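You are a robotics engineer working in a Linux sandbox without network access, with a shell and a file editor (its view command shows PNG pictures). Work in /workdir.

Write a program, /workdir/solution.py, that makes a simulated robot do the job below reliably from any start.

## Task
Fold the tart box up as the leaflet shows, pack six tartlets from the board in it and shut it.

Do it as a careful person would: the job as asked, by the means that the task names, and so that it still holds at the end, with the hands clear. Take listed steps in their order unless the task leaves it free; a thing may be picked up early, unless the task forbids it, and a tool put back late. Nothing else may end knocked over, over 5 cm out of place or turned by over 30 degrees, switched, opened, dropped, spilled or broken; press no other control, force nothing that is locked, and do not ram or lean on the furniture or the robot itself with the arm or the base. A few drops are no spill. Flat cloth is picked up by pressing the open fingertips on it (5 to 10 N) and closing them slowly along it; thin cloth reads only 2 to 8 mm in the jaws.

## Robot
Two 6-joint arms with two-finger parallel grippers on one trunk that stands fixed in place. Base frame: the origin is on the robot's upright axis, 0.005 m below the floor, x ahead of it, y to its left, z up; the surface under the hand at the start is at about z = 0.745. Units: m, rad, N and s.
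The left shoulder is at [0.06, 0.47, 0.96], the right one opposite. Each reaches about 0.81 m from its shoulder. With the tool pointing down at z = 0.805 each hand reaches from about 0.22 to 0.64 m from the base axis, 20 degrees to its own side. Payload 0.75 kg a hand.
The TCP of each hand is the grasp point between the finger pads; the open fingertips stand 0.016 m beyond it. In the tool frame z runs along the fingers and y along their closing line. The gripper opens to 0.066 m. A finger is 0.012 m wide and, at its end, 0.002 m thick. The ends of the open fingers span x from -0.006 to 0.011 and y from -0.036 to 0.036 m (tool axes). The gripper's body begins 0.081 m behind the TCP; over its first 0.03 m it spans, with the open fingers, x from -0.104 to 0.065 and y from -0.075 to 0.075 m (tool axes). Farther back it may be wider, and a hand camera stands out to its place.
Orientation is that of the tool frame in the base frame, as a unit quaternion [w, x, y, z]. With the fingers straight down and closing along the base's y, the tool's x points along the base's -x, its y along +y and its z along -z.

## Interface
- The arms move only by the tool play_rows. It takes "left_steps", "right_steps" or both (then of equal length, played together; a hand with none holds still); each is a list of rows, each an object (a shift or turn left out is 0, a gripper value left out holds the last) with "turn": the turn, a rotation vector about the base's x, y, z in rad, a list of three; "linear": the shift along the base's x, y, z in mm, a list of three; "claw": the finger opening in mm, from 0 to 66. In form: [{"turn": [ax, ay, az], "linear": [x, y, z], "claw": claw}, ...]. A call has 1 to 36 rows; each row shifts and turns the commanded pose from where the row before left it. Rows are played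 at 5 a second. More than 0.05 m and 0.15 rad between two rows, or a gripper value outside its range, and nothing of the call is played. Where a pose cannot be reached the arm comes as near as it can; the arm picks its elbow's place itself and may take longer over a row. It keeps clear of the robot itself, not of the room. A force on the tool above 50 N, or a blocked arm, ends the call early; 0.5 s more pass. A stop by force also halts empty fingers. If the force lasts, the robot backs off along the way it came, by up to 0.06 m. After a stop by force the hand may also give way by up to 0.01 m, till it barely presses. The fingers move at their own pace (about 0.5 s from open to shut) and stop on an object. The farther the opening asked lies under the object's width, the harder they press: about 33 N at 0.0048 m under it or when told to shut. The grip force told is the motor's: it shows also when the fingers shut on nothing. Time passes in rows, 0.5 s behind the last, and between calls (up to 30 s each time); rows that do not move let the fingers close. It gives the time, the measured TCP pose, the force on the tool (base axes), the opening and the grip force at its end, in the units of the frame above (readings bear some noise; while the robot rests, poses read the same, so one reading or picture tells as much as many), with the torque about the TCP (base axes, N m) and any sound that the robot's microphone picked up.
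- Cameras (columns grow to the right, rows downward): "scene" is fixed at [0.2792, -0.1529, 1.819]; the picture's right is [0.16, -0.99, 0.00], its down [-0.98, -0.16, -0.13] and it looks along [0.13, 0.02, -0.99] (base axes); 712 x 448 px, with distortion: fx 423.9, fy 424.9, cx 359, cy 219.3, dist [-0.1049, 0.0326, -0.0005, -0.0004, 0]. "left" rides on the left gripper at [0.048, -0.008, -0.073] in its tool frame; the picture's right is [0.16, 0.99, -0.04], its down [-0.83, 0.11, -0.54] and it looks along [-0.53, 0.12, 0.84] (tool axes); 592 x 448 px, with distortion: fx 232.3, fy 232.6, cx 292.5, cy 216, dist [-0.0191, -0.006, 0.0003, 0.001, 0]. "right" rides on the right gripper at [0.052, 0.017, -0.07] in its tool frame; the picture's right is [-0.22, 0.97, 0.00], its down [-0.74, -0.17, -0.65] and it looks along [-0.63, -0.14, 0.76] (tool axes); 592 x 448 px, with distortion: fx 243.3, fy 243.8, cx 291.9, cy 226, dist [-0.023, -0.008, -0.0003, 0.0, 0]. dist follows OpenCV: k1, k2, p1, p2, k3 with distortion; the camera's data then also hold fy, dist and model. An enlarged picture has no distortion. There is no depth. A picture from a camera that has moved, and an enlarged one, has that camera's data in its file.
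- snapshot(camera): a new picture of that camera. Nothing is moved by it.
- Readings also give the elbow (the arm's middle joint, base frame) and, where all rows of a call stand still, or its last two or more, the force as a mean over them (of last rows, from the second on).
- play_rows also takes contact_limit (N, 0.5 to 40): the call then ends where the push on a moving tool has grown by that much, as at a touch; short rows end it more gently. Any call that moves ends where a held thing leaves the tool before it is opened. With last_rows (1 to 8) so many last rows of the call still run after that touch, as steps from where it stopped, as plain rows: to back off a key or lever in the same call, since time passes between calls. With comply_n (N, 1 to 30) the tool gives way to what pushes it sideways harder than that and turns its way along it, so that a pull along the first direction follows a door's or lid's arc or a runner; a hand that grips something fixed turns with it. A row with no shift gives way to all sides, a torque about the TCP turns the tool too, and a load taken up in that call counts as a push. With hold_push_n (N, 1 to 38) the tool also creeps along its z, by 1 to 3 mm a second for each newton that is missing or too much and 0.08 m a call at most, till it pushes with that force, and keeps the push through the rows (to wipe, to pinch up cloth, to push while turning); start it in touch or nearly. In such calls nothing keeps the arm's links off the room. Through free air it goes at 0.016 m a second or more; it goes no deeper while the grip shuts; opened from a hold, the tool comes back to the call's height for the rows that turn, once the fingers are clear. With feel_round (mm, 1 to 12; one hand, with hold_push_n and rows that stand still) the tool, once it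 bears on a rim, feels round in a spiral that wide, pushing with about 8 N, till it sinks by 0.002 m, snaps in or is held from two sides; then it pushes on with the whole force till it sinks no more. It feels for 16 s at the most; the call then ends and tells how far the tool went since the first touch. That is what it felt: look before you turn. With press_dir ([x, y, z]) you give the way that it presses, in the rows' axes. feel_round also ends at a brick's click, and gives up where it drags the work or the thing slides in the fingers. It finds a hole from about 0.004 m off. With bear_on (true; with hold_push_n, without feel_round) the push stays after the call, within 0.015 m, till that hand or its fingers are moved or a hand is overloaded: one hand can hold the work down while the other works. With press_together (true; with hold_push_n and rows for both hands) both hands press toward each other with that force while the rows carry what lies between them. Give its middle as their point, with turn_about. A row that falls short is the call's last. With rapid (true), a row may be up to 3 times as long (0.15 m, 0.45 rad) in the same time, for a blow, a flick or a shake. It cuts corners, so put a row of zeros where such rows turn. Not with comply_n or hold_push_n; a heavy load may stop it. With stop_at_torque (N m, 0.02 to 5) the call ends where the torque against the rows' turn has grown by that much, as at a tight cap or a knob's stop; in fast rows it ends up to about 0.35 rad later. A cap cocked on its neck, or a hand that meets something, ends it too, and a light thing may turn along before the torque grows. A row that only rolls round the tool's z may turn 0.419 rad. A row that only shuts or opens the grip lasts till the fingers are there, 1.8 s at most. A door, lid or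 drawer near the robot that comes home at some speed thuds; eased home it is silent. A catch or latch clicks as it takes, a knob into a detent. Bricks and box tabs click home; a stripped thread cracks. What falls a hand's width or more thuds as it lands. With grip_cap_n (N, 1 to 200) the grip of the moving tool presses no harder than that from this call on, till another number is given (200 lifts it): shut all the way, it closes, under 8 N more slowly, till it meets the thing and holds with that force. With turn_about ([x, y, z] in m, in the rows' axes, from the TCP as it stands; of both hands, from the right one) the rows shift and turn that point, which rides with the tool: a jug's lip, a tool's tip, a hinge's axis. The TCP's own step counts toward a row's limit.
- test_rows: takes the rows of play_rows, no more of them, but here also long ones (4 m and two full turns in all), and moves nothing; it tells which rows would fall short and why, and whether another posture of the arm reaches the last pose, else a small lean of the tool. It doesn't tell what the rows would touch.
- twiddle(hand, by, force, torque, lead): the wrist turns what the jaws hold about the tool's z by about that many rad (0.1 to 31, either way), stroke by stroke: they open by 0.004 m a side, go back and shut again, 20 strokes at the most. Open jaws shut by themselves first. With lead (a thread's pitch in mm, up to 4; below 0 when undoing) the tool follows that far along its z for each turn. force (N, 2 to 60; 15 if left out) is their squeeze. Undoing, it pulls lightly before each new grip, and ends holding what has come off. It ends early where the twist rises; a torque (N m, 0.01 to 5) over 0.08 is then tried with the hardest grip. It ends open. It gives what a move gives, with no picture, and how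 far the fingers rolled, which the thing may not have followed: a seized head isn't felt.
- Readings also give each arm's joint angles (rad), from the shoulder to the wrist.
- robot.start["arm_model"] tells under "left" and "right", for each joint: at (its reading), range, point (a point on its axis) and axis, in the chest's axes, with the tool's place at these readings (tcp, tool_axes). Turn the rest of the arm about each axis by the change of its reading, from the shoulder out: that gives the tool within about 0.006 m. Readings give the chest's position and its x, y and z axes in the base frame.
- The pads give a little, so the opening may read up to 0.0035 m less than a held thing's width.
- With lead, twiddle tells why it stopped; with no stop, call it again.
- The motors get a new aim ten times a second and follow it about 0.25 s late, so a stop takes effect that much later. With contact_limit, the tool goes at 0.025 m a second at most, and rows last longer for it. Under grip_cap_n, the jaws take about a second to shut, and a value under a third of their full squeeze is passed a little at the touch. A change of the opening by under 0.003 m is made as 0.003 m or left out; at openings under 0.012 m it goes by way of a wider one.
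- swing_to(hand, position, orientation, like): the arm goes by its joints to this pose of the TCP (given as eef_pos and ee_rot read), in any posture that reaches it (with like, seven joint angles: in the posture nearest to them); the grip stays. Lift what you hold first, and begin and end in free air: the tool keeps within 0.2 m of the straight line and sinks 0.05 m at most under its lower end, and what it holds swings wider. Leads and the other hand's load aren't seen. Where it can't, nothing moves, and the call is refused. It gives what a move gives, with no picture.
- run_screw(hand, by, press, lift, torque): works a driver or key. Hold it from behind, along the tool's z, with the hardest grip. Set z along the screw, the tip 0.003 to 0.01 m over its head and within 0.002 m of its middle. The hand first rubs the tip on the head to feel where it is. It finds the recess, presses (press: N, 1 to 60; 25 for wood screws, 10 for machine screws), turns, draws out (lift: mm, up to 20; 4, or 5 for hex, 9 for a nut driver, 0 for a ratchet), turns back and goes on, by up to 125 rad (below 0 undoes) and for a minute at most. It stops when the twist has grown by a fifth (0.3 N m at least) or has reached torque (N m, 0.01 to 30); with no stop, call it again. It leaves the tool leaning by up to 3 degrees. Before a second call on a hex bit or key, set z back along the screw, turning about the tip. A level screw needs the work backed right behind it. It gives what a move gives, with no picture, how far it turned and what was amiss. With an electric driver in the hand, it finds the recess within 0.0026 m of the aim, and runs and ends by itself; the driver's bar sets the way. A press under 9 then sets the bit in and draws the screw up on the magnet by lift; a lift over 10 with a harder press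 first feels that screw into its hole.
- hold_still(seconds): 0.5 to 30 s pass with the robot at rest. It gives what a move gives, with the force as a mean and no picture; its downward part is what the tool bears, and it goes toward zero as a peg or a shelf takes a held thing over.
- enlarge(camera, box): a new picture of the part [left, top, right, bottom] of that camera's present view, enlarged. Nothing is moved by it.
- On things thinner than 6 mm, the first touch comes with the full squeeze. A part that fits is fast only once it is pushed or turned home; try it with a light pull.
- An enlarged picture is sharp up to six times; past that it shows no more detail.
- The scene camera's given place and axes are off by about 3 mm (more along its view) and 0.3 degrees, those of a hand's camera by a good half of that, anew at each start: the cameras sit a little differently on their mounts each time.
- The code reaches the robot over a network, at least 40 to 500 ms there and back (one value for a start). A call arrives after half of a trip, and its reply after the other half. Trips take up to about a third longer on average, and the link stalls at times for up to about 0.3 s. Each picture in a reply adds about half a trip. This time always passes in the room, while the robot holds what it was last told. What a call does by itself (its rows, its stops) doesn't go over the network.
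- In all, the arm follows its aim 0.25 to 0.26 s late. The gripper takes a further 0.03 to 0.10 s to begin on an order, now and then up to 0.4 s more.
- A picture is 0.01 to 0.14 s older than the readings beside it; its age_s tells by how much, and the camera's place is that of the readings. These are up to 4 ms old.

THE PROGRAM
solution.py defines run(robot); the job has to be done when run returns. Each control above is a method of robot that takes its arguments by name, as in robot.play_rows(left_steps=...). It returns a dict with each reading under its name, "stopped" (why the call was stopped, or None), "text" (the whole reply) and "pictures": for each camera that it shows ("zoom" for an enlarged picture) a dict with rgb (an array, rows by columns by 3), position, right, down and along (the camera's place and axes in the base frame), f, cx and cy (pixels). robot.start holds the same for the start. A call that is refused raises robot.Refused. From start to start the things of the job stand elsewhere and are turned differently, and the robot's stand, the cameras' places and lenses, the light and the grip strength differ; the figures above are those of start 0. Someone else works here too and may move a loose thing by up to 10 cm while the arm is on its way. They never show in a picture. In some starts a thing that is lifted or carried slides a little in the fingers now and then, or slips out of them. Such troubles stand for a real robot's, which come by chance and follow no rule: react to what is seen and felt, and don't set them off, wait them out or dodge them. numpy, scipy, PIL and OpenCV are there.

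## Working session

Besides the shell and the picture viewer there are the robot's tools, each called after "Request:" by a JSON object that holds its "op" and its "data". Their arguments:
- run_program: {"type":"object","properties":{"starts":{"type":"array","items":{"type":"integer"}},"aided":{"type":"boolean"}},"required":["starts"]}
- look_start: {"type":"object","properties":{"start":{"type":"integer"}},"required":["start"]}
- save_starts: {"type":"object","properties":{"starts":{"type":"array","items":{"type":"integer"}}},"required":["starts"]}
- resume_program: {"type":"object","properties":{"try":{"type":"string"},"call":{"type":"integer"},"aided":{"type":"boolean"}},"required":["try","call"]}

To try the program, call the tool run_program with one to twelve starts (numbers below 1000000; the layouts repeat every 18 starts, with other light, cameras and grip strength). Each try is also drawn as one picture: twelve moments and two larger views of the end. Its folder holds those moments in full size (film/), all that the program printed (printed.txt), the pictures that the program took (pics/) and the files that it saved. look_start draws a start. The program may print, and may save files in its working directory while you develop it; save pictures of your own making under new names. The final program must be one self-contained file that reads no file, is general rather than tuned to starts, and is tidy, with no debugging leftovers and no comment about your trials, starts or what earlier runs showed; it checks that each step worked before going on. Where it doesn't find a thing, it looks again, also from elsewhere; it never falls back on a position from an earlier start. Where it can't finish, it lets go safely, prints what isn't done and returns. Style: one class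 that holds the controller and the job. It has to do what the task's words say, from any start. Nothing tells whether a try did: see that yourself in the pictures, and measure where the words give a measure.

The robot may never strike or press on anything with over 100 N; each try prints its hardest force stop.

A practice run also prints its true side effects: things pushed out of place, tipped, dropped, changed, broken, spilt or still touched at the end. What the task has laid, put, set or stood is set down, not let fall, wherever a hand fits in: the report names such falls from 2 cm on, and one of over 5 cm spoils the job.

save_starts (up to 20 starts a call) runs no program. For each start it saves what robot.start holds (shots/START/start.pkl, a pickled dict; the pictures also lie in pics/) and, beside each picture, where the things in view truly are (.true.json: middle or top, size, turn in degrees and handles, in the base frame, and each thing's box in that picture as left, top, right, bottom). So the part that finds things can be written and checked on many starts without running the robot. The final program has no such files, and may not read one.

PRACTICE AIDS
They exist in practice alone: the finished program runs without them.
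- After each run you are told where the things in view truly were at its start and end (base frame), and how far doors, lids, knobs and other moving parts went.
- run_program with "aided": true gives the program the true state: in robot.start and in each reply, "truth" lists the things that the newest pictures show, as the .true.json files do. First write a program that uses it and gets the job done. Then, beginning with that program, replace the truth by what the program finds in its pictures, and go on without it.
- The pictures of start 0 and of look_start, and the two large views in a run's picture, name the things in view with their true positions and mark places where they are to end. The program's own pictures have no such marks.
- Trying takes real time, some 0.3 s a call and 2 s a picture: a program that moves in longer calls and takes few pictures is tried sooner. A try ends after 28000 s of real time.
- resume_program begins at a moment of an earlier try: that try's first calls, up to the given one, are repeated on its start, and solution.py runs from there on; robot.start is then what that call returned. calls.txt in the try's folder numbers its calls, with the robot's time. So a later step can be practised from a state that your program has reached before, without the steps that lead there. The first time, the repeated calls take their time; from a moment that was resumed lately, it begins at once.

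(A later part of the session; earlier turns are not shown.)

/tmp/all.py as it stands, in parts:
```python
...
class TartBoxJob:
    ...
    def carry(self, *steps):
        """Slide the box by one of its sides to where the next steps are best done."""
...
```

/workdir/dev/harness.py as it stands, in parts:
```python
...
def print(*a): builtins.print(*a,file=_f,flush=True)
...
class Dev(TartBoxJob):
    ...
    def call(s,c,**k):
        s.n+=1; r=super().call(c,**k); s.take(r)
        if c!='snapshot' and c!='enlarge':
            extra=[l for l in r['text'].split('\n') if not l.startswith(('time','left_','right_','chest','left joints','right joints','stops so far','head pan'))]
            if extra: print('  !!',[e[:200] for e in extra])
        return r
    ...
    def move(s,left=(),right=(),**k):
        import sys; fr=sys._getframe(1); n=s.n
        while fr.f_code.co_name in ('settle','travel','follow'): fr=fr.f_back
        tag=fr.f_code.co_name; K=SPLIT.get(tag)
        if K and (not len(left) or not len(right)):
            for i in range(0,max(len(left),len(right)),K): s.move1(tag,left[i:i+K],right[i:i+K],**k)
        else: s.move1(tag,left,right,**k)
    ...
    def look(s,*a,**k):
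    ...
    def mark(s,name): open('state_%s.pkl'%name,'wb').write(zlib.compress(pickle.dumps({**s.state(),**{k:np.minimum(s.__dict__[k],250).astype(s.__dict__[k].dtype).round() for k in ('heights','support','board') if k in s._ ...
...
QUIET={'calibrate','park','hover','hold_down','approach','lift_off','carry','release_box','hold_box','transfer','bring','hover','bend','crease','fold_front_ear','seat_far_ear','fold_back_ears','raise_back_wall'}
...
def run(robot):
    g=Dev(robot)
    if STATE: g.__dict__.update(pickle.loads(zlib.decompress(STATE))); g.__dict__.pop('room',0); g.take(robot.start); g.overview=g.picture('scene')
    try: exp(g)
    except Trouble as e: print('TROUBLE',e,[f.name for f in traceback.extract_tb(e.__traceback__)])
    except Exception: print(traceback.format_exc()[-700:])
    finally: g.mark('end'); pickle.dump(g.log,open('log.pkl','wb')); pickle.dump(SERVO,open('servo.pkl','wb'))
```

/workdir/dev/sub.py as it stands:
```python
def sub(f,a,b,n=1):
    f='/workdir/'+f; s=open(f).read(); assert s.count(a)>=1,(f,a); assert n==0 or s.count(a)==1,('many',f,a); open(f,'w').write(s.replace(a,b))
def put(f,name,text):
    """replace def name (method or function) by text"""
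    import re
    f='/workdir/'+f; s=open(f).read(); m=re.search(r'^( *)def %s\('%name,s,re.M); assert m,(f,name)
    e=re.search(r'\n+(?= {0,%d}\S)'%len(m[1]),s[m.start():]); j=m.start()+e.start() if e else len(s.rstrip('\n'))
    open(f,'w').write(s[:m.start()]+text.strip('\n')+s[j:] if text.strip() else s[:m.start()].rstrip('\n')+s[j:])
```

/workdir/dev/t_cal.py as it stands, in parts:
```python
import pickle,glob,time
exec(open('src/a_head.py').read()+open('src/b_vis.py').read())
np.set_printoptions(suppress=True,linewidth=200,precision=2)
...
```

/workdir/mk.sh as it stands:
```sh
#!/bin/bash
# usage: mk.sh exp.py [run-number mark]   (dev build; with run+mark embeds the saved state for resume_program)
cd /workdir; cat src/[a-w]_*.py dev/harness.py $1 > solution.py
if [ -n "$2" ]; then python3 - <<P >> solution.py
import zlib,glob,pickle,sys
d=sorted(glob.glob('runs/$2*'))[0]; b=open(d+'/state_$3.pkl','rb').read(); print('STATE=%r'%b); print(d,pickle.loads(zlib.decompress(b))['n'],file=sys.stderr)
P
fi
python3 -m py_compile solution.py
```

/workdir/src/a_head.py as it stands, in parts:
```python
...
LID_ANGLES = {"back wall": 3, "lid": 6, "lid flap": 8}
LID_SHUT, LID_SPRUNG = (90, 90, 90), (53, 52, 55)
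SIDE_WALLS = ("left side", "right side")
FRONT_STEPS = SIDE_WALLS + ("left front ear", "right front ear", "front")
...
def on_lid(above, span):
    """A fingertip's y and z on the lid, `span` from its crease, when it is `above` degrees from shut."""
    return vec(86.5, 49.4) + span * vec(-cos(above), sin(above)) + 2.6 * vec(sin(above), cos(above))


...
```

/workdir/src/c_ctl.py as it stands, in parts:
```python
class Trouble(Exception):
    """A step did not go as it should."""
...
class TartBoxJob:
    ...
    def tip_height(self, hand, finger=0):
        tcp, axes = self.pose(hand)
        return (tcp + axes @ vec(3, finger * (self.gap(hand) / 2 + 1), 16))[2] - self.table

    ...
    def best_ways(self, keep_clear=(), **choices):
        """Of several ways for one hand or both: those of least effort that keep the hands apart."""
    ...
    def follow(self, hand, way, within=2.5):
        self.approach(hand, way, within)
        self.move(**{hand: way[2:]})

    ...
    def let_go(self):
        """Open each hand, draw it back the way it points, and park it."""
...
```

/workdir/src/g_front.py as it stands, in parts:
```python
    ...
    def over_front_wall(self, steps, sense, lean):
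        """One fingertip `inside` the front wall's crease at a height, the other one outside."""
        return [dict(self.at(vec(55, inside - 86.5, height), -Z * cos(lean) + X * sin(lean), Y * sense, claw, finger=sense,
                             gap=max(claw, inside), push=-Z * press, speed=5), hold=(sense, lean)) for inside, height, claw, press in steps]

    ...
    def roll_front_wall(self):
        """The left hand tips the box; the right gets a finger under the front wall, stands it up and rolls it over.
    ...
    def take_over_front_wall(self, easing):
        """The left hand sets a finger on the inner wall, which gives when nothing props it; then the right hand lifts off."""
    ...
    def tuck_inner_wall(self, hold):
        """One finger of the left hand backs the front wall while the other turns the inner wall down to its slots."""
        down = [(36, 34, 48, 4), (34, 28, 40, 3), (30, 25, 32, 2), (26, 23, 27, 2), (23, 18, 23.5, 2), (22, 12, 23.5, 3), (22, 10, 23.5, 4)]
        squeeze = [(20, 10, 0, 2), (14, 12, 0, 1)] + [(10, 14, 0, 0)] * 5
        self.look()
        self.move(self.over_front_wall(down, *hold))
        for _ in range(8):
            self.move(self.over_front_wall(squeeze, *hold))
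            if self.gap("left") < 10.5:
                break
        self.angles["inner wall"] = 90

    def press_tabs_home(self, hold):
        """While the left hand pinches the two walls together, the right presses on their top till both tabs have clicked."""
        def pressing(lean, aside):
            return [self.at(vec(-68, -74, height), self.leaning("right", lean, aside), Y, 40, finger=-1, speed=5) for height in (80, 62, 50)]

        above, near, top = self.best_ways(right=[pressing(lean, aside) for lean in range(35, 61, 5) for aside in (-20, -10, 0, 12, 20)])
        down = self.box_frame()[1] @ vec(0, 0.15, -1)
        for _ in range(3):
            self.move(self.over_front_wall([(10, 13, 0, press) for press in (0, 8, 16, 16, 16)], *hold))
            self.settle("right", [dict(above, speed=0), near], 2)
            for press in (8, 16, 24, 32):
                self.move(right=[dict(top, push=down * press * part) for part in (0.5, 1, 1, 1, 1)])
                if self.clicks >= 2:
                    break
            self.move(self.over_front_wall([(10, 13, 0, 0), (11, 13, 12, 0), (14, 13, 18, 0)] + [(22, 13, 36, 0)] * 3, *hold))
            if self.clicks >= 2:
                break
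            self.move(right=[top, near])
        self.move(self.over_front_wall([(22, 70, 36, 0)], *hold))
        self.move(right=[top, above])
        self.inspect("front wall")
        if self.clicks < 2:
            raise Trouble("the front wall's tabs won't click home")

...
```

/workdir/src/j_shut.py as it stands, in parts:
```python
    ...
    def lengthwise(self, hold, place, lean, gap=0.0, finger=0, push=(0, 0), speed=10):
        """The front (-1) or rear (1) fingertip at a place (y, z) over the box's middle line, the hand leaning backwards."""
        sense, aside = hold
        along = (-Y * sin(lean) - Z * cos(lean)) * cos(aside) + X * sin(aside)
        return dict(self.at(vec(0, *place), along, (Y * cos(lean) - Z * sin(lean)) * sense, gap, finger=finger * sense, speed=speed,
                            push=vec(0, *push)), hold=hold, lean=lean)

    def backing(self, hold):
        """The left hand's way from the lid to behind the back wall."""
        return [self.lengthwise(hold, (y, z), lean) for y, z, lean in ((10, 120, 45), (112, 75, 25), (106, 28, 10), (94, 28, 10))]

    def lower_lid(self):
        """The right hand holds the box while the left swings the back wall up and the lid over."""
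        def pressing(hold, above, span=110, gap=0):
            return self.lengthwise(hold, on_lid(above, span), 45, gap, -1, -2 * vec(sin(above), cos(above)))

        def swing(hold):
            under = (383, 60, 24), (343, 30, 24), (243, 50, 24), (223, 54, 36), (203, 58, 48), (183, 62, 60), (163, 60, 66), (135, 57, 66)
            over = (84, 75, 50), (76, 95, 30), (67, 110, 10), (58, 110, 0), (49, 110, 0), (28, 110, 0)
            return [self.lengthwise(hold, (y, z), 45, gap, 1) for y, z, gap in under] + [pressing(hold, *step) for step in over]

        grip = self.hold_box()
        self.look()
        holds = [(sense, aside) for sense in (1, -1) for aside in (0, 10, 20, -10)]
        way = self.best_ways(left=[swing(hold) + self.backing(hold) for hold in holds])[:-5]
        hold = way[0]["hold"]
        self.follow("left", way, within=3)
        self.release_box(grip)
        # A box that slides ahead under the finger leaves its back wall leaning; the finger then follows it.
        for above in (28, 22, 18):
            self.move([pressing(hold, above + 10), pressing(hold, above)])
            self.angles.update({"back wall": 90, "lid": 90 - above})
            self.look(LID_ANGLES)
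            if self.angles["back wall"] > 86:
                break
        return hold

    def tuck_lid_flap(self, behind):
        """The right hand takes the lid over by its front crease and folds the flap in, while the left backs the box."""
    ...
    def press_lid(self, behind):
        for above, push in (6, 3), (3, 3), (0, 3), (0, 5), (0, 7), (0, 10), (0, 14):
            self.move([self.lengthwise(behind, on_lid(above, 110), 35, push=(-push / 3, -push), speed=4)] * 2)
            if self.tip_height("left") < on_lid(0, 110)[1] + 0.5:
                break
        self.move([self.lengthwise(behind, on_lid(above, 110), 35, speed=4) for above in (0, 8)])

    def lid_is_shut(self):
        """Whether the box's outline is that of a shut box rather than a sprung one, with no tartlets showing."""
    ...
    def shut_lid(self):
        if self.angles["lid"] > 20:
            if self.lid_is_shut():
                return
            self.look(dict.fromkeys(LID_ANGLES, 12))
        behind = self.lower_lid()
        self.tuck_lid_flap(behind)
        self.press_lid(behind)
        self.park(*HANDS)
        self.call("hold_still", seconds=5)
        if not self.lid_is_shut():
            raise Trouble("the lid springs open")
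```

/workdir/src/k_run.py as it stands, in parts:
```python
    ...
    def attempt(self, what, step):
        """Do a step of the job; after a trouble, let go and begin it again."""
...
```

```bash
cd /workdir && cut -c1-190 runs/114_start119/out.txt | tail -n +9; sed -n '/mark ears/,/Trouble/p' runs/111_start156/out.txt | cut -c1-150
```

```text
511 look (-1 -2 -0) bw~92 l~76 lf~98 236/37 lf=102 l=78
fit (90, 90, 90) 301 78
fit (53, 52, 55) 189 251
== mark end 519 t=1321
== mark ears 118 t=351
119 look (0 -0 0)  303/32 
plan 63 1
128 look (1 2 -0)  280/30 lfe=90 ls=89 fw=90 wt=80 iw=11 rfe=113
plan 64 7
138 take_over_front_wall: L(54.0 -49.8 38.5)(54.2 -105.7 38.5) F(0 -2 8) g53.9/0 lfe=91 fw=88 wt=92 iw=22 rs=89 rfe=89
139 take_over_front_wall: R(-71.6 -84.6 87.7)(-77.0 -63.4 123.6) F(3 7 -5) g40.0/0 lfe=92 ls=90 fw=89 wt=96 iw=19 rs=90 rfe=91
140 look (0 -1 0)  316/63 
  !! ['stopped in row 9 (left hand): the held thing left the tool; the commanded pose is now the measured one']
144 tuck_inner_wall: L(56.2 -68.0 16.8)(56.1 -92.3 17.0) F(-8 7 15) g22.3/6 box=(1 -3 -1) lfe=90 wt=97 iw=61 rfe=90
145 tuck_inner_wall: L(56.2 -68.9 17.2)(56.1 -92.0 17.1) F(-9 9 7) g21.1/22 box=(1 -3 0) wt=96 iw=63
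146 tuck_inner_wall: L(56.4 -68.8 17.3)(56.4 -91.7 17.2) F(-7 6 7) g20.9/22 wt=95 iw=65
147 tuck_inner_wall: L(56.4 -69.1 17.3)(56.4 -91.7 17.2) F(-6 5 7) g20.6/21 wt=94 iw=66
148 tuck_inner_wall: L(56.5 -69.4 17.3)(56.6 -91.8 17.2) F(-5 5 8) g20.4/21 wt=93 iw=68
149 tuck_inner_wall: L(56.5 -69.7 17.3)(56.6 -91.9 17.3) F(-4 4 6) g20.2/20 wt=92 iw=69
150 tuck_inner_wall: L(56.4 -70.4 17.2)(56.4 -91.9 17.0) F(-8 7 4) g19.5/24 wt=90 iw=72
151 tuck_inner_wall: L(56.7 -70.9 17.3)(56.8 -91.9 17.1) F(-8 7 4) g19.0/23 box=(1 -4 0) ls=89 wt=88 iw=75 rs=89
152 tuck_inner_wall: L(56.8 -71.3 17.1)(56.8 -92.1 17.1) F(-7 6 6) g18.8/22 wt=87 iw=76
153 press_tabs_home: L(57.1 -71.7 16.7)(57.2 -92.3 16.6) F(-2 3 23) g18.6/21 wt=86 iw=77
154 press_tabs_home: R(-68.4 -75.5 57.5)(-77.9 -37.9 73.7) F(-2 -10 2) g40.0/0 wt=85 iw=79
155 press_tabs_home: R(-68.3 -73.8 59.6)(-78.0 -36.3 76.0) F(1 1 -4) g40.0/0 iw=80
156 press_tabs_home: R(-68.1 -72.8 61.4)(-78.0 -35.4 77.9) F(3 10 -4) g40.0/0 wt=84
157 press_tabs_home: R(-68.7 -74.2 49.6)(-78.7 -37.2 65.7) F(-0 0 12) g39.6/0 iw=81
158 press_tabs_home: R(-68.7 -74.0 49.7)(-78.4 -37.6 65.5) F(-1 -9 20) g38.8/0 iw=82
159 press_tabs_home: R(-69.0 -73.6 49.5)(-79.1 -37.1 65.3) F(-1 -3 28) g39.1/0 wt=83
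160 press_tabs_home: R(-69.1 -73.6 49.6)(-78.9 -38.1 64.7) F(-2 -15 35) g37.8/0 
161 press_tabs_home: L(58.7 -65.6 15.3)(58.7 -103.7 15.6) F(-3 3 2) g36.1/0 fw=88 wt=84 iw=81
162 press_tabs_home: R(-69.4 -73.0 60.4)(-79.3 -35.5 76.6) F(-1 -0 -4) g40.0/0 iw=80
163 press_tabs_home: L(57.0 -73.2 13.7)(57.1 -93.4 13.8) F(5 -3 14) g18.2/25 box=(1 -5 0) fw=89 wt=81 iw=84
164 press_tabs_home: R(-69.1 -72.6 64.6)(-78.9 -35.2 81.1) F(1 0 1) g40.0/0 ls=88 fw=90 wt=80 iw=86 rs=88
165 press_tabs_home: R(-69.1 -73.0 62.3)(-79.0 -35.6 78.7) F(2 8 -1) g40.0/0 lfe=91 wt=79 iw=87 rfe=91
166 press_tabs_home: R(-69.0 -74.3 49.7)(-78.6 -37.5 65.9) F(-1 0 12) g39.3/0 iw=88
167 press_tabs_home: R(-69.0 -74.2 49.7)(-78.7 -37.8 65.5) F(-3 -11 21) g38.8/0 wt=78
168 press_tabs_home: R(-69.3 -73.9 49.9)(-79.1 -37.8 65.7) F(1 3 28) g38.6/0 iw=89
169 press_tabs_home: R(-69.3 -73.7 50.1)(-79.0 -38.0 65.6) F(-2 -9 35) g38.1/0 
170 press_tabs_home: L(56.2 -65.0 13.4)(56.4 -102.8 13.6) F(-5 5 1) g35.8/0 lfe=90 fw=89 wt=81 iw=86 rfe=90
171 press_tabs_home: R(-68.5 -74.1 62.0)(-78.3 -36.6 78.2) F(0 4 -4) g40.0/0 box=(1 -6 0)
172 press_tabs_home: L(56.0 -74.7 13.0)(56.0 -93.2 13.1) F(2 -3 12) g16.5/25 box=(1 -5 0) fw=90 wt=76 iw=92
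173 press_tabs_home: R(-67.3 -74.3 62.7)(-76.8 -36.9 79.3) F(0 2 2) g40.0/0 box=(0 -5 0) lfe=91 wt=75 iw=94 rfe=91
174 press_tabs_home: R(-67.7 -74.3 50.7)(-77.4 -37.5 66.6) F(-5 -10 14) g39.3/0 wt=73 iw=97
175 press_tabs_home: R(-67.9 -73.8 50.8)(-77.6 -37.3 66.6) F(-2 -8 21) g38.9/0 wt=72 iw=99
176 press_tabs_home: R(-68.0 -72.9 50.1)(-78.0 -36.5 66.0) F(-1 4 31) g38.9/0 fw=91 wt=71 iw=100
177 press_tabs_home: R(-68.3 -72.8 50.2)(-78.2 -37.3 65.6) F(-2 -9 34) g37.9/0 fw=90
178 press_tabs_home: L(57.2 -65.7 13.9)(57.3 -104.0 14.0) F(-4 3 2) g36.3/0 lfe=90 wt=74 iw=98 rfe=90
179 press_tabs_home: R(-68.0 -74.6 62.8)(-77.8 -37.2 79.1) F(0 4 -4) g40.0/0 box=(0 -6 0) fw=89 iw=96
180 press_tabs_home: L(57.0 -65.9 73.2)(57.1 -104.2 73.4) F(0 -0 -4) g36.3/0 
181 press_tabs_home: R(-67.3 -74.5 79.8)(-77.1 -37.1 96.2) F(-1 1 -4) g40.0/0 
183 look (-0 -5 -0) fw~90 369/23 box=0
Trouble folding the front wall: the front wall's tabs won't click home
```

```bash
cd /workdir && for r in runs/11[01]_*; do echo ${r#runs/} $(grep "tuck_inner_wall" $r/out.txt | head -9 | sed -E 's/.*L\([-0-9.]+ [-0-9.]+ ([-0-9]+)\.[0-9]\).* F\([-0-9]+ [-0-9]+ ([-0-9]+)\) g([0-9.]+)\/([0-9]+).*/z\1F\2g\3\/\4/'); done
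```

```text
110_start101 z11F10g24.7/6 z12F1g22.8/25 z12F1g20.4/24 z12F2g18.0/23 z12F2g13.4/30 z13F1g8.4/26
110_start102
110_start119 z13F8g24.3/3 z14F2g19.7/24 z15F2g16.3/22 z14F3g11.4/31 z14F0g8.2/30
110_start121 z14F11g23.9/3 z14F4g21.1/28 z14F3g20.8/26 z14F3g20.3/25 z15F2g19.0/28 z14F4g18.5/26 z14F2g17.4/23 z15F3g16.4/20 z14F3g12.5/31
110_start127 z16F10g23.2/2 z18F4g19.7/28 z17F3g18.4/33 z18F3g15.4/28 z17F2g13.5/21 z17F2g8.1/32
110_start142 z15F12g22.9/3 z17F0g8.3/32
110_start36
110_start38 z11F8g21.5/26 z13F2g12.6/22 z12F2g8.1/31
110_start43 z8F4g29.8/0 z11F1g18.6/18 z11F-0g12.2/19 z9F0g8.6/18
110_start45 z14F11g23.8/1 z15F1g8.3/27
110_start47 z16F17g23.9/3 z17F2g8.4/23
110_start48 z12F9g23.2/20 z12F2g22.9/18 z12F1g22.6/18 z12F1g22.0/17 z13F2g20.8/19 z13F1g20.1/17 z14F2g18.3/19 z13F1g17.0/15 z13F1g15.8/13
111_start102 z14F11g22.4/21 z15F3g21.8/20 z15F2g20.3/22 z15F3g18.7/24 z16F3g16.4/18 z15F3g12.5/25 z15F1g8.6/15
111_start119 z14F9g24.3/4 z16F2g21.4/25 z15F3g19.8/27 z16F3g16.0/28 z16F2g13.1/19 z16F2g8.2/31
111_start142 z14F12g24.1/4 z14F1g8.3/26
111_start146 z15F15g22.7/4 z14F8g19.6/32 z14F4g18.9/29 z15F4g17.8/26 z15F3g16.4/21 z15F4g11.5/29 z15F2g8.0/32
111_start152 z12F11g23.5/5 z14F3g22.2/22 z13F3g21.7/21 z13F3g20.8/23 z13F4g19.2/20 z13F2g17.5/25 z14F2g15.2/19 z14F2g14.0/16 z13F2g9.7/25
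111_start156 z16F15g22.3/6 z17F7g21.1/22 z17F7g20.9/22 z17F7g20.6/21 z17F8g20.4/21 z17F6g20.2/20 z17F4g19.5/24 z17F4g19.0/23 z17F6g18.8/22
111_start158 z12F9g23.7/3 z15F2g8.3/32
111_start177 z16F14g23.2/3 z16F5g8.4/26
111_start36 z16F10g22.4/4 z17F4g8.4/28
111_start52 z14F12g23.7/4 z16F1g8.5/16
111_start53 z14F10g23.6/3 z14F2g8.3/25
111_start58 z15F14g23.1/5 z15F4g8.3/23
```

```bash
cd /workdir && python3 - <<'E'
exec(open('dev/sub.py').read())
sub('src/g_front.py','''        squeeze = [(20, 10, 0, 2), (14, 12, 0, 1)] + [(10, 14, 0, 0)] * 5
        self.look()
        self.move(self.over_front_wall(down, *hold))
        for _ in range(8):
            self.move(self.over_front_wall(squeeze, *hold))
            if self.gap("left") < 10.5:
                break
''','''        self.look()
        self.move(self.over_front_wall(down, *hold))
        # The tabs bind on the floor and creep on under a lasting squeeze, the faster the lower it is.
        for squeezes in range(30):
            gap = self.gap("left")
            if gap < 10.5:
                break
            if squeezes % 6 == 2:
                self.move(self.over_front_wall([(gap + 3, height, gap + 9, press) for height, press in ((13, 0), (13, 0), (6, 2), (6, 2), (6, 0))], *hold))
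            self.move(self.over_front_wall([(gap - 3, min(self.tip_height("left") + 1, 18), 0, 0)] * 10, *hold))
''')
sub('src/j_shut.py','''        if self.angles["lid"] > 20:
            if self.lid_is_shut():
                return
            self.look(dict.fromkeys(LID_ANGLES, 12))
        behind = self.lower_lid()
        self.tuck_lid_flap(behind)
        self.press_lid(behind)
''','''        if self.angles["lid"] > 20 and self.lid_is_shut():
            way = self.best_ways(left=[[self.lengthwise(hold, on_lid(above, 105), 35) for above in (40, 18)] for hold in LID_HOLDS])
            self.follow("left", way)
            behind = way[0]["hold"]
        else:
            self.look(dict.fromkeys(LID_ANGLES, 12))
            behind = self.lower_lid()
            self.tuck_lid_flap(behind)
        self.press_lid(behind)
''')
sub('src/j_shut.py','''        holds = [(sense, aside) for sense in (1, -1) for aside in (0, 10, 20, -10)]
        way = self.best_ways(left=[swing(hold) + self.backing(hold) for hold in holds])[:-5]''','''        way = self.best_ways(left=[swing(hold) + self.backing(hold) for hold in LID_HOLDS])[:-5]''')
sub('src/a_head.py','SIDE_WALLS = ','LID_HOLDS = [(sense, aside) for sense in (1, -1) for aside in (0, 10, 20, -10)]\nSIDE_WALLS = ')
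E
cat > dev/x3.py <<'E'
AIDED=False
QUIET|={'let_go','roll_front_wall','press_tabs_home'}
def exp(g):
    if g.stage=='ears':
        g.look(); g.carry('front'); g.clicks=0; e=g.roll_front_wall(); g.look(); g.hh=g.take_over_front_wall(e); g.mark('io')
    g.tuck_inner_wall(g.hh); g.press_tabs_home(g.hh); print(g.clicks)
E
./mk.sh dev/x3.py 111_start156 ears
```

```text
runs/111_start156 118
```

Request:
{"op": "resume_program", "data": {"try": "111_start156", "call": 118, "aided": true}}

```text
start 156: the program crashed; ended at 351 s after 0 calls; force stops 0; side effects: none; picture: runs/115_start156/film.png
truly, at the start (base frame, m): tart box middle [0.401, 0.203, 0.748], turned 17.0 degrees; tartlet middle [0.444, -0.282, 0.769], turned -179.0 degrees; tart box inside top [0.4, 0.205, 0.75], turned 17.0 degrees; tartlet middle [0.501, -0.198, 0.769], turned -59.0 degrees; tartlet middle [0.411, -0.204, 0.769], turned -67.0 degrees; tartlet middle [0.58, -0.148, 0.769], turned 57.0 degrees; tartlet middle [0.498, -0.091, 0.769], turned -15.0 degrees; tartlet middle [0.424, -0.144, 0.769], turned 8.0 degrees; board middle [0.479, -0.18, 0.753], turned -45.0 degrees; tart box left front ear middle [0.319, 0.06, 0.748], turned to -0.0 degrees (shut 90.0, open 0.0); tart box left side middle [0.286, 0.168, 0.748], turned to 0.0 degrees (shut 90.0, open 0.0); tart box front wall middle [0.433, 0.098, 0.748], turned to -0.0 degrees (shut 90.0, open 0.0); tart box wall top middle [0.441, 0.072, 0.748], turned to -0.0 degrees (shut 90.0, open 0.0); tart box left back ear middle [0.254, 0.272, 0.748], turned to 0.0 degrees (shut 90.0, open 0.0); tart box inner wall middle [0.449, 0.047, 0.748], turned to 0.0 degrees (shut 90.0, open 0.0); tart box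 back wall middle [0.368, 0.308, 0.748], turned to -0.0 degrees (shut 90.0, open 0.0)
truly, at the end (base frame, m): tart box middle [0.383, 0.234, 0.748], turned 0.0 degrees; tartlet middle [0.444, -0.282, 0.769], turned -179.0 degrees; tart box inside top [0.383, 0.236, 0.75], turned 0.0 degrees; tartlet middle [0.501, -0.198, 0.769], turned -59.0 degrees; tartlet middle [0.411, -0.204, 0.769], turned -67.0 degrees; tartlet middle [0.58, -0.148, 0.769], turned 57.0 degrees; tartlet middle [0.498, -0.091, 0.769], turned -15.0 degrees; tartlet middle [0.424, -0.144, 0.769], turned 8.0 degrees; tart box left side middle [0.281, 0.235, 0.771], turned to 75.1 degrees (shut 90.0, open 0.0); tart box left front ear middle [0.309, 0.147, 0.779], turned to 81.5 degrees (shut 90.0, open 0.0); tart box left back ear middle [0.278, 0.344, 0.77], turned to -7.4 degrees (shut 90.0, open 0.0); tart box left lid wing middle [0.274, 0.453, 0.748], turned to 0.0 degrees (shut 90.0, open 0.0); tart box front wall middle [0.383, 0.124, 0.748], turned to -0.6 degrees (shut 90.0, open 0.0); tart box wall top middle [0.383, 0.097, 0.748], turned to 0.3 degrees (shut 90.0, open 0.0); tart box back wall middle [0.384, 0.345, 0.748], turned to -0.0 degrees (shut 90.0, open 0.0); tart box inner wall middle [0.383, 0.071, 0.748], turned to 0.2 degrees (shut 90.0, open 0.0)
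truly, parts that move: tart box left front ear turns from 90 (shut) to 0 (open) degrees: -0 at the start, -7.3 to 152.9 on the way, 81.5 at the end; tart box left side turns from 90 (shut) to 0 (open) degrees: 0 at the start, 0 to 111.3 on the way, 75.1 at the end; tart box front wall turns from 90 (shut) to 0 (open) degrees: -0 at the start, -0.6 to 1.4 on the way, -0.6 at the end; tart box wall top turns from 90 (shut) to 0 (open) degrees: -0 at the start, -0.1 to 0.3 on the way, 0.3 at the end; tart box left back ear turns from 90 (shut) to 0 (open) degrees: 0 at the start, -7.5 to 0 on the way, -7.4 at the end; tart box inner wall turns from 90 (shut) to 0 (open) degrees: 0 at the start, 0 to 0.2 on the way, 0.2 at the end; tart box back wall turns from 90 (shut) to 0 (open) degrees: -0 at the start, -0.1 to -0 on the way, -0 at the end; tart box left lid wing turns from 90 (shut) to 0 (open) degrees: 0 at the start, 0 to 0 on the way, 0 at the end
Traceback (most recent call last):
  File "solution.py", line 1790, in run
    g=Dev(robot)
  File "solution.py", line 1715, in __init__
    s.n=0; s.T={}; s.log=[]; s.tips={h:0 for h in HANDS}; s.shown={}; s.t0=None; s.quiet=False; s.looking=None; s.take(robot.start); super().__init__(robot)
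                                                                                                                                     ~~~~~~~~~~~~~~~~^^^^^^^
  File "solution.py", line 400, in __init__
    self.overview = self.picture("scene", robot.start)
                    ~~~~~~~~~~~~^^^^^^^^^^^^^^^^^^^^^^
  File "solution.py", line 1763, in picture
    p=super().picture(camera,reply)
  File "solution.py", line 688, in picture
    picture = dict(pictures.get("zoom") or pictures[camera], camera=camera)
                                           ~~~~~~~~^^^^^^^^
KeyError: 'scene'
```

```bash
cd /workdir && cut -c1-150 runs/115_start156/out.txt
```

```text
(no output)
```

```bash
cd /workdir && python3 - <<'E'
exec(open('dev/sub.py').read())
sub('dev/harness.py',"    g=Dev(robot)\n","    extra=not {'scene','zoom'}&set(robot.start.get('pictures',()))\n    if extra: robot.start={**robot.start,**robot.hold_still(seconds=0.5),**robot.snapshot(camera='scene')}\n    g=Dev(robot)\n")
sub('dev/harness.py',"g.__dict__.pop('room',0);","g.__dict__.pop('room',0); g.n+=2*extra;")
E
./mk.sh dev/x3.py 111_start156 ears
```

```text
runs/111_start156 118
```

Request:
{"op": "resume_program", "data": {"try": "111_start156", "call": 118, "aided": true}}

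```text
start 156: the program ran to its end; ended at 495 s after 58 calls; force stops 0; side effects: none; picture: runs/116_start156/film.png
truly, at the start (base frame, m): tart box middle [0.401, 0.203, 0.748], turned 17.0 degrees; tartlet middle [0.444, -0.282, 0.769], turned -179.0 degrees; tart box inside top [0.4, 0.205, 0.75], turned 17.0 degrees; tartlet middle [0.501, -0.198, 0.769], turned -59.0 degrees; tartlet middle [0.411, -0.204, 0.769], turned -67.0 degrees; tartlet middle [0.58, -0.148, 0.769], turned 57.0 degrees; tartlet middle [0.498, -0.091, 0.769], turned -15.0 degrees; tartlet middle [0.424, -0.144, 0.769], turned 8.0 degrees; board middle [0.479, -0.18, 0.753], turned -45.0 degrees; tart box left front ear middle [0.319, 0.06, 0.748], turned to -0.0 degrees (shut 90.0, open 0.0); tart box left side middle [0.286, 0.168, 0.748], turned to 0.0 degrees (shut 90.0, open 0.0); tart box front wall middle [0.433, 0.098, 0.748], turned to -0.0 degrees (shut 90.0, open 0.0); tart box wall top middle [0.441, 0.072, 0.748], turned to -0.0 degrees (shut 90.0, open 0.0); tart box left back ear middle [0.254, 0.272, 0.748], turned to 0.0 degrees (shut 90.0, open 0.0); tart box inner wall middle [0.449, 0.047, 0.748], turned to 0.0 degrees (shut 90.0, open 0.0); tart box back wall middle [0.368, 0.308, 0.748], turned to -0.0 degrees (shut 90.0, open 0.0)
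truly, at the end (base frame, m): tart box middle [0.378, 0.238, 0.748], turned -1.0 degrees; tartlet middle [0.444, -0.282, 0.769], turned -179.0 degrees; tart box inside top [0.378, 0.24, 0.75], turned -1.0 degrees; tartlet middle [0.501, -0.198, 0.769], turned -59.0 degrees; tartlet middle [0.411, -0.204, 0.769], turned -67.0 degrees; tartlet middle [0.58, -0.148, 0.769], turned 57.0 degrees; tartlet middle [0.498, -0.091, 0.769], turned -15.0 degrees; tartlet middle [0.424, -0.144, 0.769], turned 8.0 degrees; tart box left side middle [0.281, 0.239, 0.772], turned to 89.5 degrees (shut 90.0, open 0.0); tart box left back ear middle [0.279, 0.349, 0.772], turned to -7.4 degrees (shut 90.0, open 0.0); tart box left front ear middle [0.31, 0.156, 0.772], turned to 89.6 degrees (shut 90.0, open 0.0); tart box wall top middle [0.377, 0.155, 0.795], turned to 92.8 degrees (shut 90.0, open 0.0); tart box inner wall middle [0.377, 0.159, 0.772], turned to 86.3 degrees (shut 90.0, open 0.0); tart box front wall middle [0.377, 0.152, 0.772], turned to 89.4 degrees (shut 90.0, open 0.0); tart box left lid wing middle [0.27, 0.458, 0.748], turned to 0.0 degrees (shut 90.0, open 0.0); tart box back wall middle [0.379, 0.349, 0.748], turned to -0.1 degrees (shut 90.0, open 0.0)
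truly, parts that move: tart box left front ear turns from 90 (shut) to 0 (open) degrees: -0 at the start, -0 to 102.7 on the way, 89.6 at the end; tart box left side turns from 90 (shut) to 0 (open) degrees: 0 at the start, 0 to 89.7 on the way, 89.5 at the end; tart box front wall turns from 90 (shut) to 0 (open) degrees: -0 at the start, -2 to 91.1 on the way, 89.4 at the end; tart box wall top turns from 90 (shut) to 0 (open) degrees: -0 at the start, -0.1 to 92.8 on the way, 92.8 at the end; tart box left back ear turns from 90 (shut) to 0 (open) degrees: 0 at the start, -7.4 to 0 on the way, -7.4 at the end; tart box inner wall turns from 90 (shut) to 0 (open) degrees: 0 at the start, 0 to 110.9 on the way, 86.3 at the end; tart box back wall turns from 90 (shut) to 0 (open) degrees: -0 at the start, -0.1 to 0.4 on the way, -0.1 at the end; tart box left lid wing turns from 90 (shut) to 0 (open) degrees: 0 at the start, 0 to 0 on the way, 0 at the end
```

```bash
cd /workdir && cut -c1-150 runs/116_start156/out.txt
```

```text
122 look (0 -0 0)  306/32 
plan 63 1
131 look (1 2 0)  284/27 lfe=102 ls=88 fw=91 wt=80 iw=10 rfe=113
plan 64 8
139 take_over_front_wall: L(54.7 -49.3 49.8)(54.9 -105.9 49.7) F(-3 2 21) g54.6/2 lfe=97 ls=87 fw=90 wt=79 iw=16 rs=89 rfe=90
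140 take_over_front_wall: L(56.8 -50.4 109.8)(57.3 -106.3 109.8) F(3 -3 -2) g53.9/0 lfe=98 ls=88 wt=80 iw=14
plan 64 8
148 take_over_front_wall: L(54.2 -48.8 50.4)(54.1 -105.1 50.4) F(-3 3 22) g54.3/2 lfe=89 ls=86 fw=83 wt=72 iw=29 rs=86 rfe=89
149 take_over_front_wall: L(57.4 -51.0 110.0)(57.5 -106.5 109.9) F(1 -0 -4) g53.5/0 wt=74 iw=26
plan 64 8
155 take_over_front_wall: L(54.1 -48.5 40.1)(54.2 -104.8 40.1) F(-0 2 10) g54.3/0 ls=90 fw=79 wt=77 iw=42 rs=90
156 take_over_front_wall: R(-71.9 -84.1 88.8)(-77.1 -63.0 124.7) F(4 9 -5) g40.0/0 fw=80 wt=76 iw=44
== mark io 156 t=452
157 look (0 -0 0)  242/138 
  !! ['stopped in row 10 (left hand): the held thing left the tool; the commanded pose is now the measured one']
161 tuck_inner_wall: L(58.4 -66.4 10.6)(58.3 -91.8 10.8) F(0 -0 5) g23.4/2 box=(1 -2 -0) lfe=90 ls=89 fw=88 wt=83 iw=79 rs=89 rfe=90
162 tuck_inner_wall: L(56.6 -69.7 12.2)(56.6 -88.1 12.3) F(5 -5 -3) g16.4/19 box=0tilt1 ls=88 fw=89 wt=76 iw=93 rs=88
163 tuck_inner_wall: L(56.4 -76.0 14.3)(56.4 -90.0 14.4) F(-1 1 2) g12.0/25 box=(-0 -2 -0)tilt1 fw=90 wt=70 iw=104
164 tuck_inner_wall: L(57.1 -71.9 6.2)(57.2 -95.2 6.3) F(-6 7 3) g21.3/1 box=0 fw=89 iw=101
165 tuck_inner_wall: L(56.5 -79.6 6.9)(56.5 -90.0 7.0) F(2 -2 0) g8.4/25 fw=90 iw=110
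  !! ['heard: click, click']
176 look (-7 2 -1) fw~90 348/48 ls=90 fw=89 wt=93 iw=86 rs=90
2
== mark end 176 t=495
```

```bash
cd /workdir && cat > dev/pst.py <<'E'
# python3 dev/pst.py run n basemark -> state_p<n>.pkl from the picture log
import sys,pickle,zlib
run,n,m=sys.argv[1:4]; d=f'/workdir/runs/{run}/'
st=pickle.loads(zlib.decompress(open(d+f'state_{m}.pkl','rb').read()))
e=[e for e in pickle.load(open(d+'log.pkl','rb')) if e['n']==int(n)][0]
st.update(e['state']); st['stage']='p'; open(d+f'state_p{n}.pkl','wb').write(zlib.compress(pickle.dumps(st)))
E
python3 dev/pst.py 111_start156 140 ears
cat > dev/x3.py <<'E'
AIDED=False
QUIET|={'let_go','roll_front_wall','press_tabs_home'}
def exp(g):
    g.hh=min([(s,l) for s in (1,-1) for l in (-8,0,8)],key=lambda h:abs(g.over_front_wall([(37,40,54,4)],*h)[0]['axes']-g.wanted['left'][1]).sum())
    g.tuck_inner_wall(g.hh); g.press_tabs_home(g.hh); print(g.clicks)
E
./mk.sh dev/x3.py 111_start156 p140
```

```text
runs/111_start156 140
```

Request:
{"op": "resume_program", "data": {"try": "111_start156", "call": 140, "aided": true}}

```text
start 156: the program ran to its end; ended at 458 s after 24 calls; force stops 0; side effects: none; picture: runs/117_start156/film.png
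truly, at the start (base frame, m): tart box middle [0.401, 0.203, 0.748], turned 17.0 degrees; tartlet middle [0.444, -0.282, 0.769], turned -179.0 degrees; tart box inside top [0.4, 0.205, 0.75], turned 17.0 degrees; tartlet middle [0.501, -0.198, 0.769], turned -59.0 degrees; tartlet middle [0.411, -0.204, 0.769], turned -67.0 degrees; tartlet middle [0.58, -0.148, 0.769], turned 57.0 degrees; tartlet middle [0.498, -0.091, 0.769], turned -15.0 degrees; tartlet middle [0.424, -0.144, 0.769], turned 8.0 degrees; board middle [0.479, -0.18, 0.753], turned -45.0 degrees; tart box left front ear middle [0.319, 0.06, 0.748], turned to -0.0 degrees (shut 90.0, open 0.0); tart box left side middle [0.286, 0.168, 0.748], turned to 0.0 degrees (shut 90.0, open 0.0); tart box front wall middle [0.433, 0.098, 0.748], turned to -0.0 degrees (shut 90.0, open 0.0); tart box wall top middle [0.441, 0.072, 0.748], turned to -0.0 degrees (shut 90.0, open 0.0); tart box left back ear middle [0.254, 0.272, 0.748], turned to 0.0 degrees (shut 90.0, open 0.0); tart box inner wall middle [0.449, 0.047, 0.748], turned to 0.0 degrees (shut 90.0, open 0.0); tart box back wall middle [0.368, 0.308, 0.748], turned to -0.0 degrees (shut 90.0, open 0.0)
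truly, at the end (base frame, m): tart box middle [0.384, 0.235, 0.748], turned -1.0 degrees; tartlet middle [0.444, -0.282, 0.769], turned -179.0 degrees; tart box inside top [0.384, 0.237, 0.75], turned -1.0 degrees; tartlet middle [0.501, -0.198, 0.769], turned -59.0 degrees; tartlet middle [0.411, -0.204, 0.769], turned -67.0 degrees; tartlet middle [0.58, -0.148, 0.769], turned 57.0 degrees; tartlet middle [0.498, -0.091, 0.769], turned -15.0 degrees; tartlet middle [0.424, -0.144, 0.769], turned 8.0 degrees; tart box left side middle [0.288, 0.237, 0.772], turned to 89.7 degrees (shut 90.0, open 0.0); tart box left back ear middle [0.287, 0.347, 0.772], turned to -7.4 degrees (shut 90.0, open 0.0); tart box left front ear middle [0.315, 0.153, 0.772], turned to 89.6 degrees (shut 90.0, open 0.0); tart box wall top middle [0.382, 0.152, 0.795], turned to 94.5 degrees (shut 90.0, open 0.0); tart box inner wall middle [0.382, 0.156, 0.771], turned to 84.6 degrees (shut 90.0, open 0.0); tart box front wall middle [0.382, 0.149, 0.772], turned to 89.7 degrees (shut 90.0, open 0.0); tart box left lid wing middle [0.279, 0.456, 0.748], turned to 0.2 degrees (shut 90.0, open 0.0); tart box back wall middle [0.387, 0.345, 0.748], turned to -0.1 degrees (shut 90.0, open 0.0)
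truly, parts that move: tart box left front ear turns from 90 (shut) to 0 (open) degrees: -0 at the start, -0 to 91.9 on the way, 89.6 at the end; tart box left side turns from 90 (shut) to 0 (open) degrees: 0 at the start, 0 to 90.2 on the way, 89.7 at the end; tart box front wall turns from 90 (shut) to 0 (open) degrees: -0 at the start, -0.6 to 90.5 on the way, 89.7 at the end; tart box wall top turns from 90 (shut) to 0 (open) degrees: -0 at the start, -0 to 97.6 on the way, 94.5 at the end; tart box left back ear turns from 90 (shut) to 0 (open) degrees: 0 at the start, -7.4 to 0 on the way, -7.4 at the end; tart box inner wall turns from 90 (shut) to 0 (open) degrees: 0 at the start, 0 to 109.8 on the way, 84.6 at the end; tart box back wall turns from 90 (shut) to 0 (open) degrees: -0 at the start, -0.1 to 0.2 on the way, -0.1 at the end; tart box left lid wing turns from 90 (shut) to 0 (open) degrees: 0 at the start, 0 to 0.2 on the way, 0.2 at the end
```

```bash
cd /workdir && cut -c1-150 runs/117_start156/out.txt
```

```text
142 look (0 -1 0)  316/63 
  !! ['stopped in row 9 (left hand): the held thing left the tool; the commanded pose is now the measured one']
146 tuck_inner_wall: L(57.5 -66.6 15.4)(57.4 -91.8 15.5) F(-6 4 13) g23.2/4 box=(1 -3 0) lfe=90 wt=97 iw=60 rfe=90
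147 tuck_inner_wall: L(56.9 -67.4 18.9)(56.9 -90.7 18.9) F(2 -1 -4) g21.3/22 box=(1 -3 0)tilt1 wt=95 iw=65
148 tuck_inner_wall: L(57.5 -67.8 21.0)(57.5 -90.7 21.0) F(1 -2 -4) g20.9/21 box=(1 -3 0)tilt2 wt=94 iw=66
149 tuck_inner_wall: L(58.0 -62.6 7.0)(58.0 -94.8 6.9) F(-2 4 3) g30.2/0 box=(2 -4 0) ls=89 wt=91 rs=89
150 tuck_inner_wall: L(57.5 -68.7 10.6)(57.5 -90.9 10.6) F(3 -2 -3) g20.2/25 box=(1 -3 -1)tilt1 wt=83 iw=82
151 tuck_inner_wall: L(58.0 -71.6 14.6)(57.9 -91.2 14.8) F(3 -1 -4) g17.6/24 box=(2 -3 -1)tilt2 wt=78 iw=90
152 tuck_inner_wall: L(57.8 -73.2 17.9)(57.8 -90.0 18.0) F(1 -1 -5) g14.8/25 box=(1 -2 -1)tilt3 wt=73 iw=98
153 tuck_inner_wall: L(57.4 -77.4 20.0)(57.4 -89.1 20.1) F(0 -0 -5) g9.7/25 box=0tilt3 fw=90 wt=70 iw=109
  !! ['heard: click, click']
164 look (-1 -0 -1) fw~91 337/58 box=0 ls=90 wt=94 iw=85 rs=90
2
== mark end 164 t=458
```

```bash
cd /workdir && python3 - <<'E'
exec(open('dev/sub.py').read())
sub('src/g_front.py','''            if squeezes % 6 == 2:
                self.move(self.over_front_wall([(gap + 3, height, gap + 9, press) for height, press in ((13, 0), (13, 0), (6, 2), (6, 2), (6, 0))], *hold))
            self.move(self.over_front_wall([(gap - 3, min(self.tip_height("left") + 1, 18), 0, 0)] * 10, *hold))
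''','''            if squeezes % 4 == 1:
                self.move(self.over_front_wall([(gap + 3, height, gap + 9, press) for height, press in ((12, 0), (12, 0), (6, 2), (6, 2), (6, 0))], *hold))
            self.move(self.over_front_wall([(gap - 5, 7 if squeezes else 14, 0, 0)] * 10, *hold))
''')
sub('src/g_front.py','''            self.move(self.over_front_wall([(10, 13, 0, press) for press in (0, 8, 16, 16, 16)], *hold))''','''            self.move(self.over_front_wall([(10, 9, 0, press) for press in (0, 8, 14, 14, 14)], *hold))''')
E
cat > dev/x2.py <<'E'
AIDED=False
QUIET|={'let_go','tuck_lid_flap'}
def exp(g):
    b=g.lower_lid()
    lag=g.lag; g.lag=lambda h:lag(h)+Y*10*(h=='right')
    try: g.tuck_lid_flap(b)
    except Trouble as e: print(e)
    del g.lag
    g.let_go(); g.call('hold_still',seconds=3)
    g.attempt('lid',g.shut_lid)
Dev.state=lambda s:pickle.loads(pickle.dumps({k:v for k,v in s.__dict__.items() if k not in('overview','robot','log','reading','heights','lag','support','board')}))
E
./mk.sh dev/x2.py 111_start119 packed
```

```text
runs/111_start119 488
```

Request:
{"op": "resume_program", "data": {"try": "111_start119", "call": 488, "aided": true}}

```text
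start 119: the program ran to its end; ended at 1343 s after 41 calls; force stops 0; side effects: none; picture: runs/118_start119/film.png
truly, at the start (base frame, m): tart box middle [0.281, 0.369, 0.748], turned 6.0 degrees; tartlet middle [0.422, 0.06, 0.77], turned 175.0 degrees; tart box inside top [0.281, 0.371, 0.75], turned 6.0 degrees; tartlet middle [0.357, 0.06, 0.77], turned -124.0 degrees; tartlet middle [0.434, -0.024, 0.77], turned -164.0 degrees; tartlet middle [0.526, -0.032, 0.77], turned 154.0 degrees; tartlet middle [0.492, 0.055, 0.77], turned -32.0 degrees; tartlet middle [0.365, -0.023, 0.77], turned -73.0 degrees; box leaflet middle [0.6, 0.385, 0.88], turned -87.0 degrees; tart box right side middle [0.4, 0.381, 0.748], turned to 0.0 degrees (shut 90.0, open 0.0); tart box right back ear middle [0.389, 0.491, 0.748], turned to 0.0 degrees (shut 90.0, open 0.0); board middle [0.432, 0.008, 0.753], turned -88.0 degrees; tart box right front ear middle [0.411, 0.27, 0.748], turned to -0.0 degrees (shut 90.0, open 0.0); tart box back wall middle [0.27, 0.479, 0.748], turned to -0.0 degrees (shut 90.0, open 0.0); tart box front wall middle [0.292, 0.26, 0.748], turned to -0.0 degrees (shut 90.0, open 0.0); tart box right lid wing middle [0.368, 0.598, 0.748], turned to 0.0 degrees (shut 90.0, open 0.0)
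truly, at the end (base frame, m): tart box middle [0.392, 0.191, 0.748], turned -1.0 degrees
truly, parts that move: tart box right side turns from 90 (shut) to 0 (open) degrees: 0 at the start, 0 to 89.1 on the way, 89.1 at the end; tart box right back ear turns from 90 (shut) to 0 (open) degrees: 0 at the start, 0 to 90.9 on the way, 90.9 at the end; tart box right front ear turns from 90 (shut) to 0 (open) degrees: -0 at the start, -0 to -0 on the way, -0 at the end; tart box back wall turns from 90 (shut) to 0 (open) degrees: -0 at the start, -0 to 90.6 on the way, 86.6 at the end; tart box front wall turns from 90 (shut) to 0 (open) degrees: -0 at the start, -0 to 89.4 on the way, 89.4 at the end; tart box right lid wing turns from 90 (shut) to 0 (open) degrees: 0 at the start, 0 to 93.7 on the way, 93.6 at the end; tart box lid flap turns from 90 (shut) to 0 (open) degrees: 49 at the start, 49 to 126.8 on the way, 87.9 at the end; tart box left lid wing turns from 90 (shut) to 0 (open) degrees: 93.8 at the start, 93.6 to 93.8 on the way, 93.6 at the end
```

```bash
cd /workdir && sed -E 's/\)\([-0-9. ]+\)/)/' runs/118_start119/out.txt | cut -c1-170 | grep -v "^tuck \(6\|9\|12\)"
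```

```text
494 look (1 -1 1)  240/67 
497 lower_lid: L(1.9 16.3 132.1) F(-5 2 2) g0.0/24 bw=91 lf=56 l=39
499 lower_lid: L(1.5 -10.4 101.1) F(-4 3 3) g0.0/24 l=61
500 look (0 -2 -1) bw~92 l~59 lf~56 186/81 box=(-1 2 -1)
505 tucked: L(1.1 93.4 27.5) F(-3 7 2) g0.0/24 R(0.8 -67.4 90.1) F(-7 -14 2) g34.2/1 box=0 bw=90 lf=109 l=62
506 tucked: L(1.1 93.4 27.5) F(-3 7 2) g0.0/24 R(0.8 -67.0 90.0) F(-6 -13 3) g34.2/1 lf=110
507 tucked: L(-0.7 87.0 28.0) F(-5 6 0) g0.0/24 R(-4.6 -60.8 92.6) F(0 -4 3) g34.2/1 box=(-3 -5 -1) lf=126 l=59
508 tucked: R(-8.8 -70.6 55.4) F(-1 -3 4) g34.7/2 box=(-4 -7 -2) lf=127 l=75
510 look (-3 -12 -1) bw~92 l~75 lf~98 257/22 box=0 lf=124 l=76
  !! ['stopped in row 21 (right hand): the held thing left the tool; the commanded pose is now the measured one']
fit (90, 90, 90) 304 49
fit (53, 52, 55) 172 246
523 press_lid: L(-0.3 -22.4 61.6) F(-4 4 4) g0.0/21 box=(2 1 0) bw=87 lf=91 l=86
524 press_lid: L(-0.3 -23.2 55.9) F(-3 3 4) g0.0/21 bw=88 lf=90 l=89
525 press_lid: L(-0.4 -23.9 49.2) F(-3 2 5) g0.0/22 lf=88 l=92
526 press_lid: L(-0.2 -22.6 66.5) F(-1 -0 -4) g0.0/21 
fit (90, 90, 90) 351 14
fit (53, 52, 55) 188 225
== mark end 529 t=1343
```

```bash
cd /workdir && cat > dev/x2.py <<'E'
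AIDED=False
QUIET|={'let_go','tuck_lid_flap'}
def exp(g):
    if g.stage=='packed':
        b=g.lower_lid()
        def boom(h): raise Trouble('x')
        g.lag=boom
        try: g.tuck_lid_flap(b)
        except Trouble as e: print(e)
        del g.lag
        g.let_go(); g.call('hold_still',seconds=3); g.mark('sprung')
    g.attempt('lid',g.shut_lid)
E
./mk.sh dev/x2.py 111_start119 packed
```

```text
runs/111_start119 488
```

Request:
{"op": "resume_program", "data": {"try": "111_start119", "call": 488, "aided": true}}

```text
start 119: the program ran to its end; ended at 1443 s after 96 calls; force stops 0; side effects: tart board was pushed out of place; picture: runs/119_start119/film.png
truly, at the start (base frame, m): tart box middle [0.281, 0.369, 0.748], turned 6.0 degrees; tartlet middle [0.422, 0.06, 0.77], turned 175.0 degrees; tart box inside top [0.281, 0.371, 0.75], turned 6.0 degrees; tartlet middle [0.357, 0.06, 0.77], turned -124.0 degrees; tartlet middle [0.434, -0.024, 0.77], turned -164.0 degrees; tartlet middle [0.526, -0.032, 0.77], turned 154.0 degrees; tartlet middle [0.492, 0.055, 0.77], turned -32.0 degrees; tartlet middle [0.365, -0.023, 0.77], turned -73.0 degrees; box leaflet middle [0.6, 0.385, 0.88], turned -87.0 degrees; tart box right side middle [0.4, 0.381, 0.748], turned to 0.0 degrees (shut 90.0, open 0.0); tart box right back ear middle [0.389, 0.491, 0.748], turned to 0.0 degrees (shut 90.0, open 0.0); board middle [0.432, 0.008, 0.753], turned -88.0 degrees; tart box right front ear middle [0.411, 0.27, 0.748], turned to -0.0 degrees (shut 90.0, open 0.0); tart box back wall middle [0.27, 0.479, 0.748], turned to -0.0 degrees (shut 90.0, open 0.0); tart box front wall middle [0.292, 0.26, 0.748], turned to -0.0 degrees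 (shut 90.0, open 0.0); tart box right lid wing middle [0.368, 0.598, 0.748], turned to 0.0 degrees (shut 90.0, open 0.0)
truly, at the end (base frame, m): tart box middle [0.409, 0.112, 0.748], turned 3.0 degrees; tartlet middle [0.412, 0.083, 0.761], turned 178.0 degrees; tart box inside top [0.409, 0.114, 0.75], turned 3.0 degrees; tartlet middle [0.407, 0.146, 0.761], turned -121.0 degrees; tartlet middle [0.467, 0.085, 0.761], turned -70.0 degrees; tartlet middle [0.466, 0.149, 0.761], turned -31.0 degrees; tartlet middle [0.36, 0.077, 0.761], turned -118.0 degrees; tartlet middle [0.351, 0.14, 0.761], turned 38.0 degrees; tart box lid flap middle [0.403, 0.246, 0.965], turned to -5.3 degrees (shut 90.0, open 0.0)
truly, parts that move: tart box right side turns from 90 (shut) to 0 (open) degrees: 0 at the start, 0 to 89.1 on the way, 89.1 at the end; tart box right back ear turns from 90 (shut) to 0 (open) degrees: 0 at the start, 0 to 96.7 on the way, 91.3 at the end; tart box right front ear turns from 90 (shut) to 0 (open) degrees: -0 at the start, -0 to -0 on the way, -0 at the end; tart box back wall turns from 90 (shut) to 0 (open) degrees: -0 at the start, -0 to 90.8 on the way, 48.7 at the end; tart box front wall turns from 90 (shut) to 0 (open) degrees: -0 at the start, -0 to 89.4 on the way, 89.4 at the end; tart box right lid wing turns from 90 (shut) to 0 (open) degrees: 0 at the start, 0 to 93.7 on the way, 93.6 at the end; tart box lid flap turns from 90 (shut) to 0 (open) degrees: 49 at the start, -34.6 to 125.4 on the way, -5.3 at the end; tart box left lid wing turns from 90 (shut) to 0 (open) degrees: 93.8 at the start, 93.6 to 93.8 on the way, 93.6 at the end
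```

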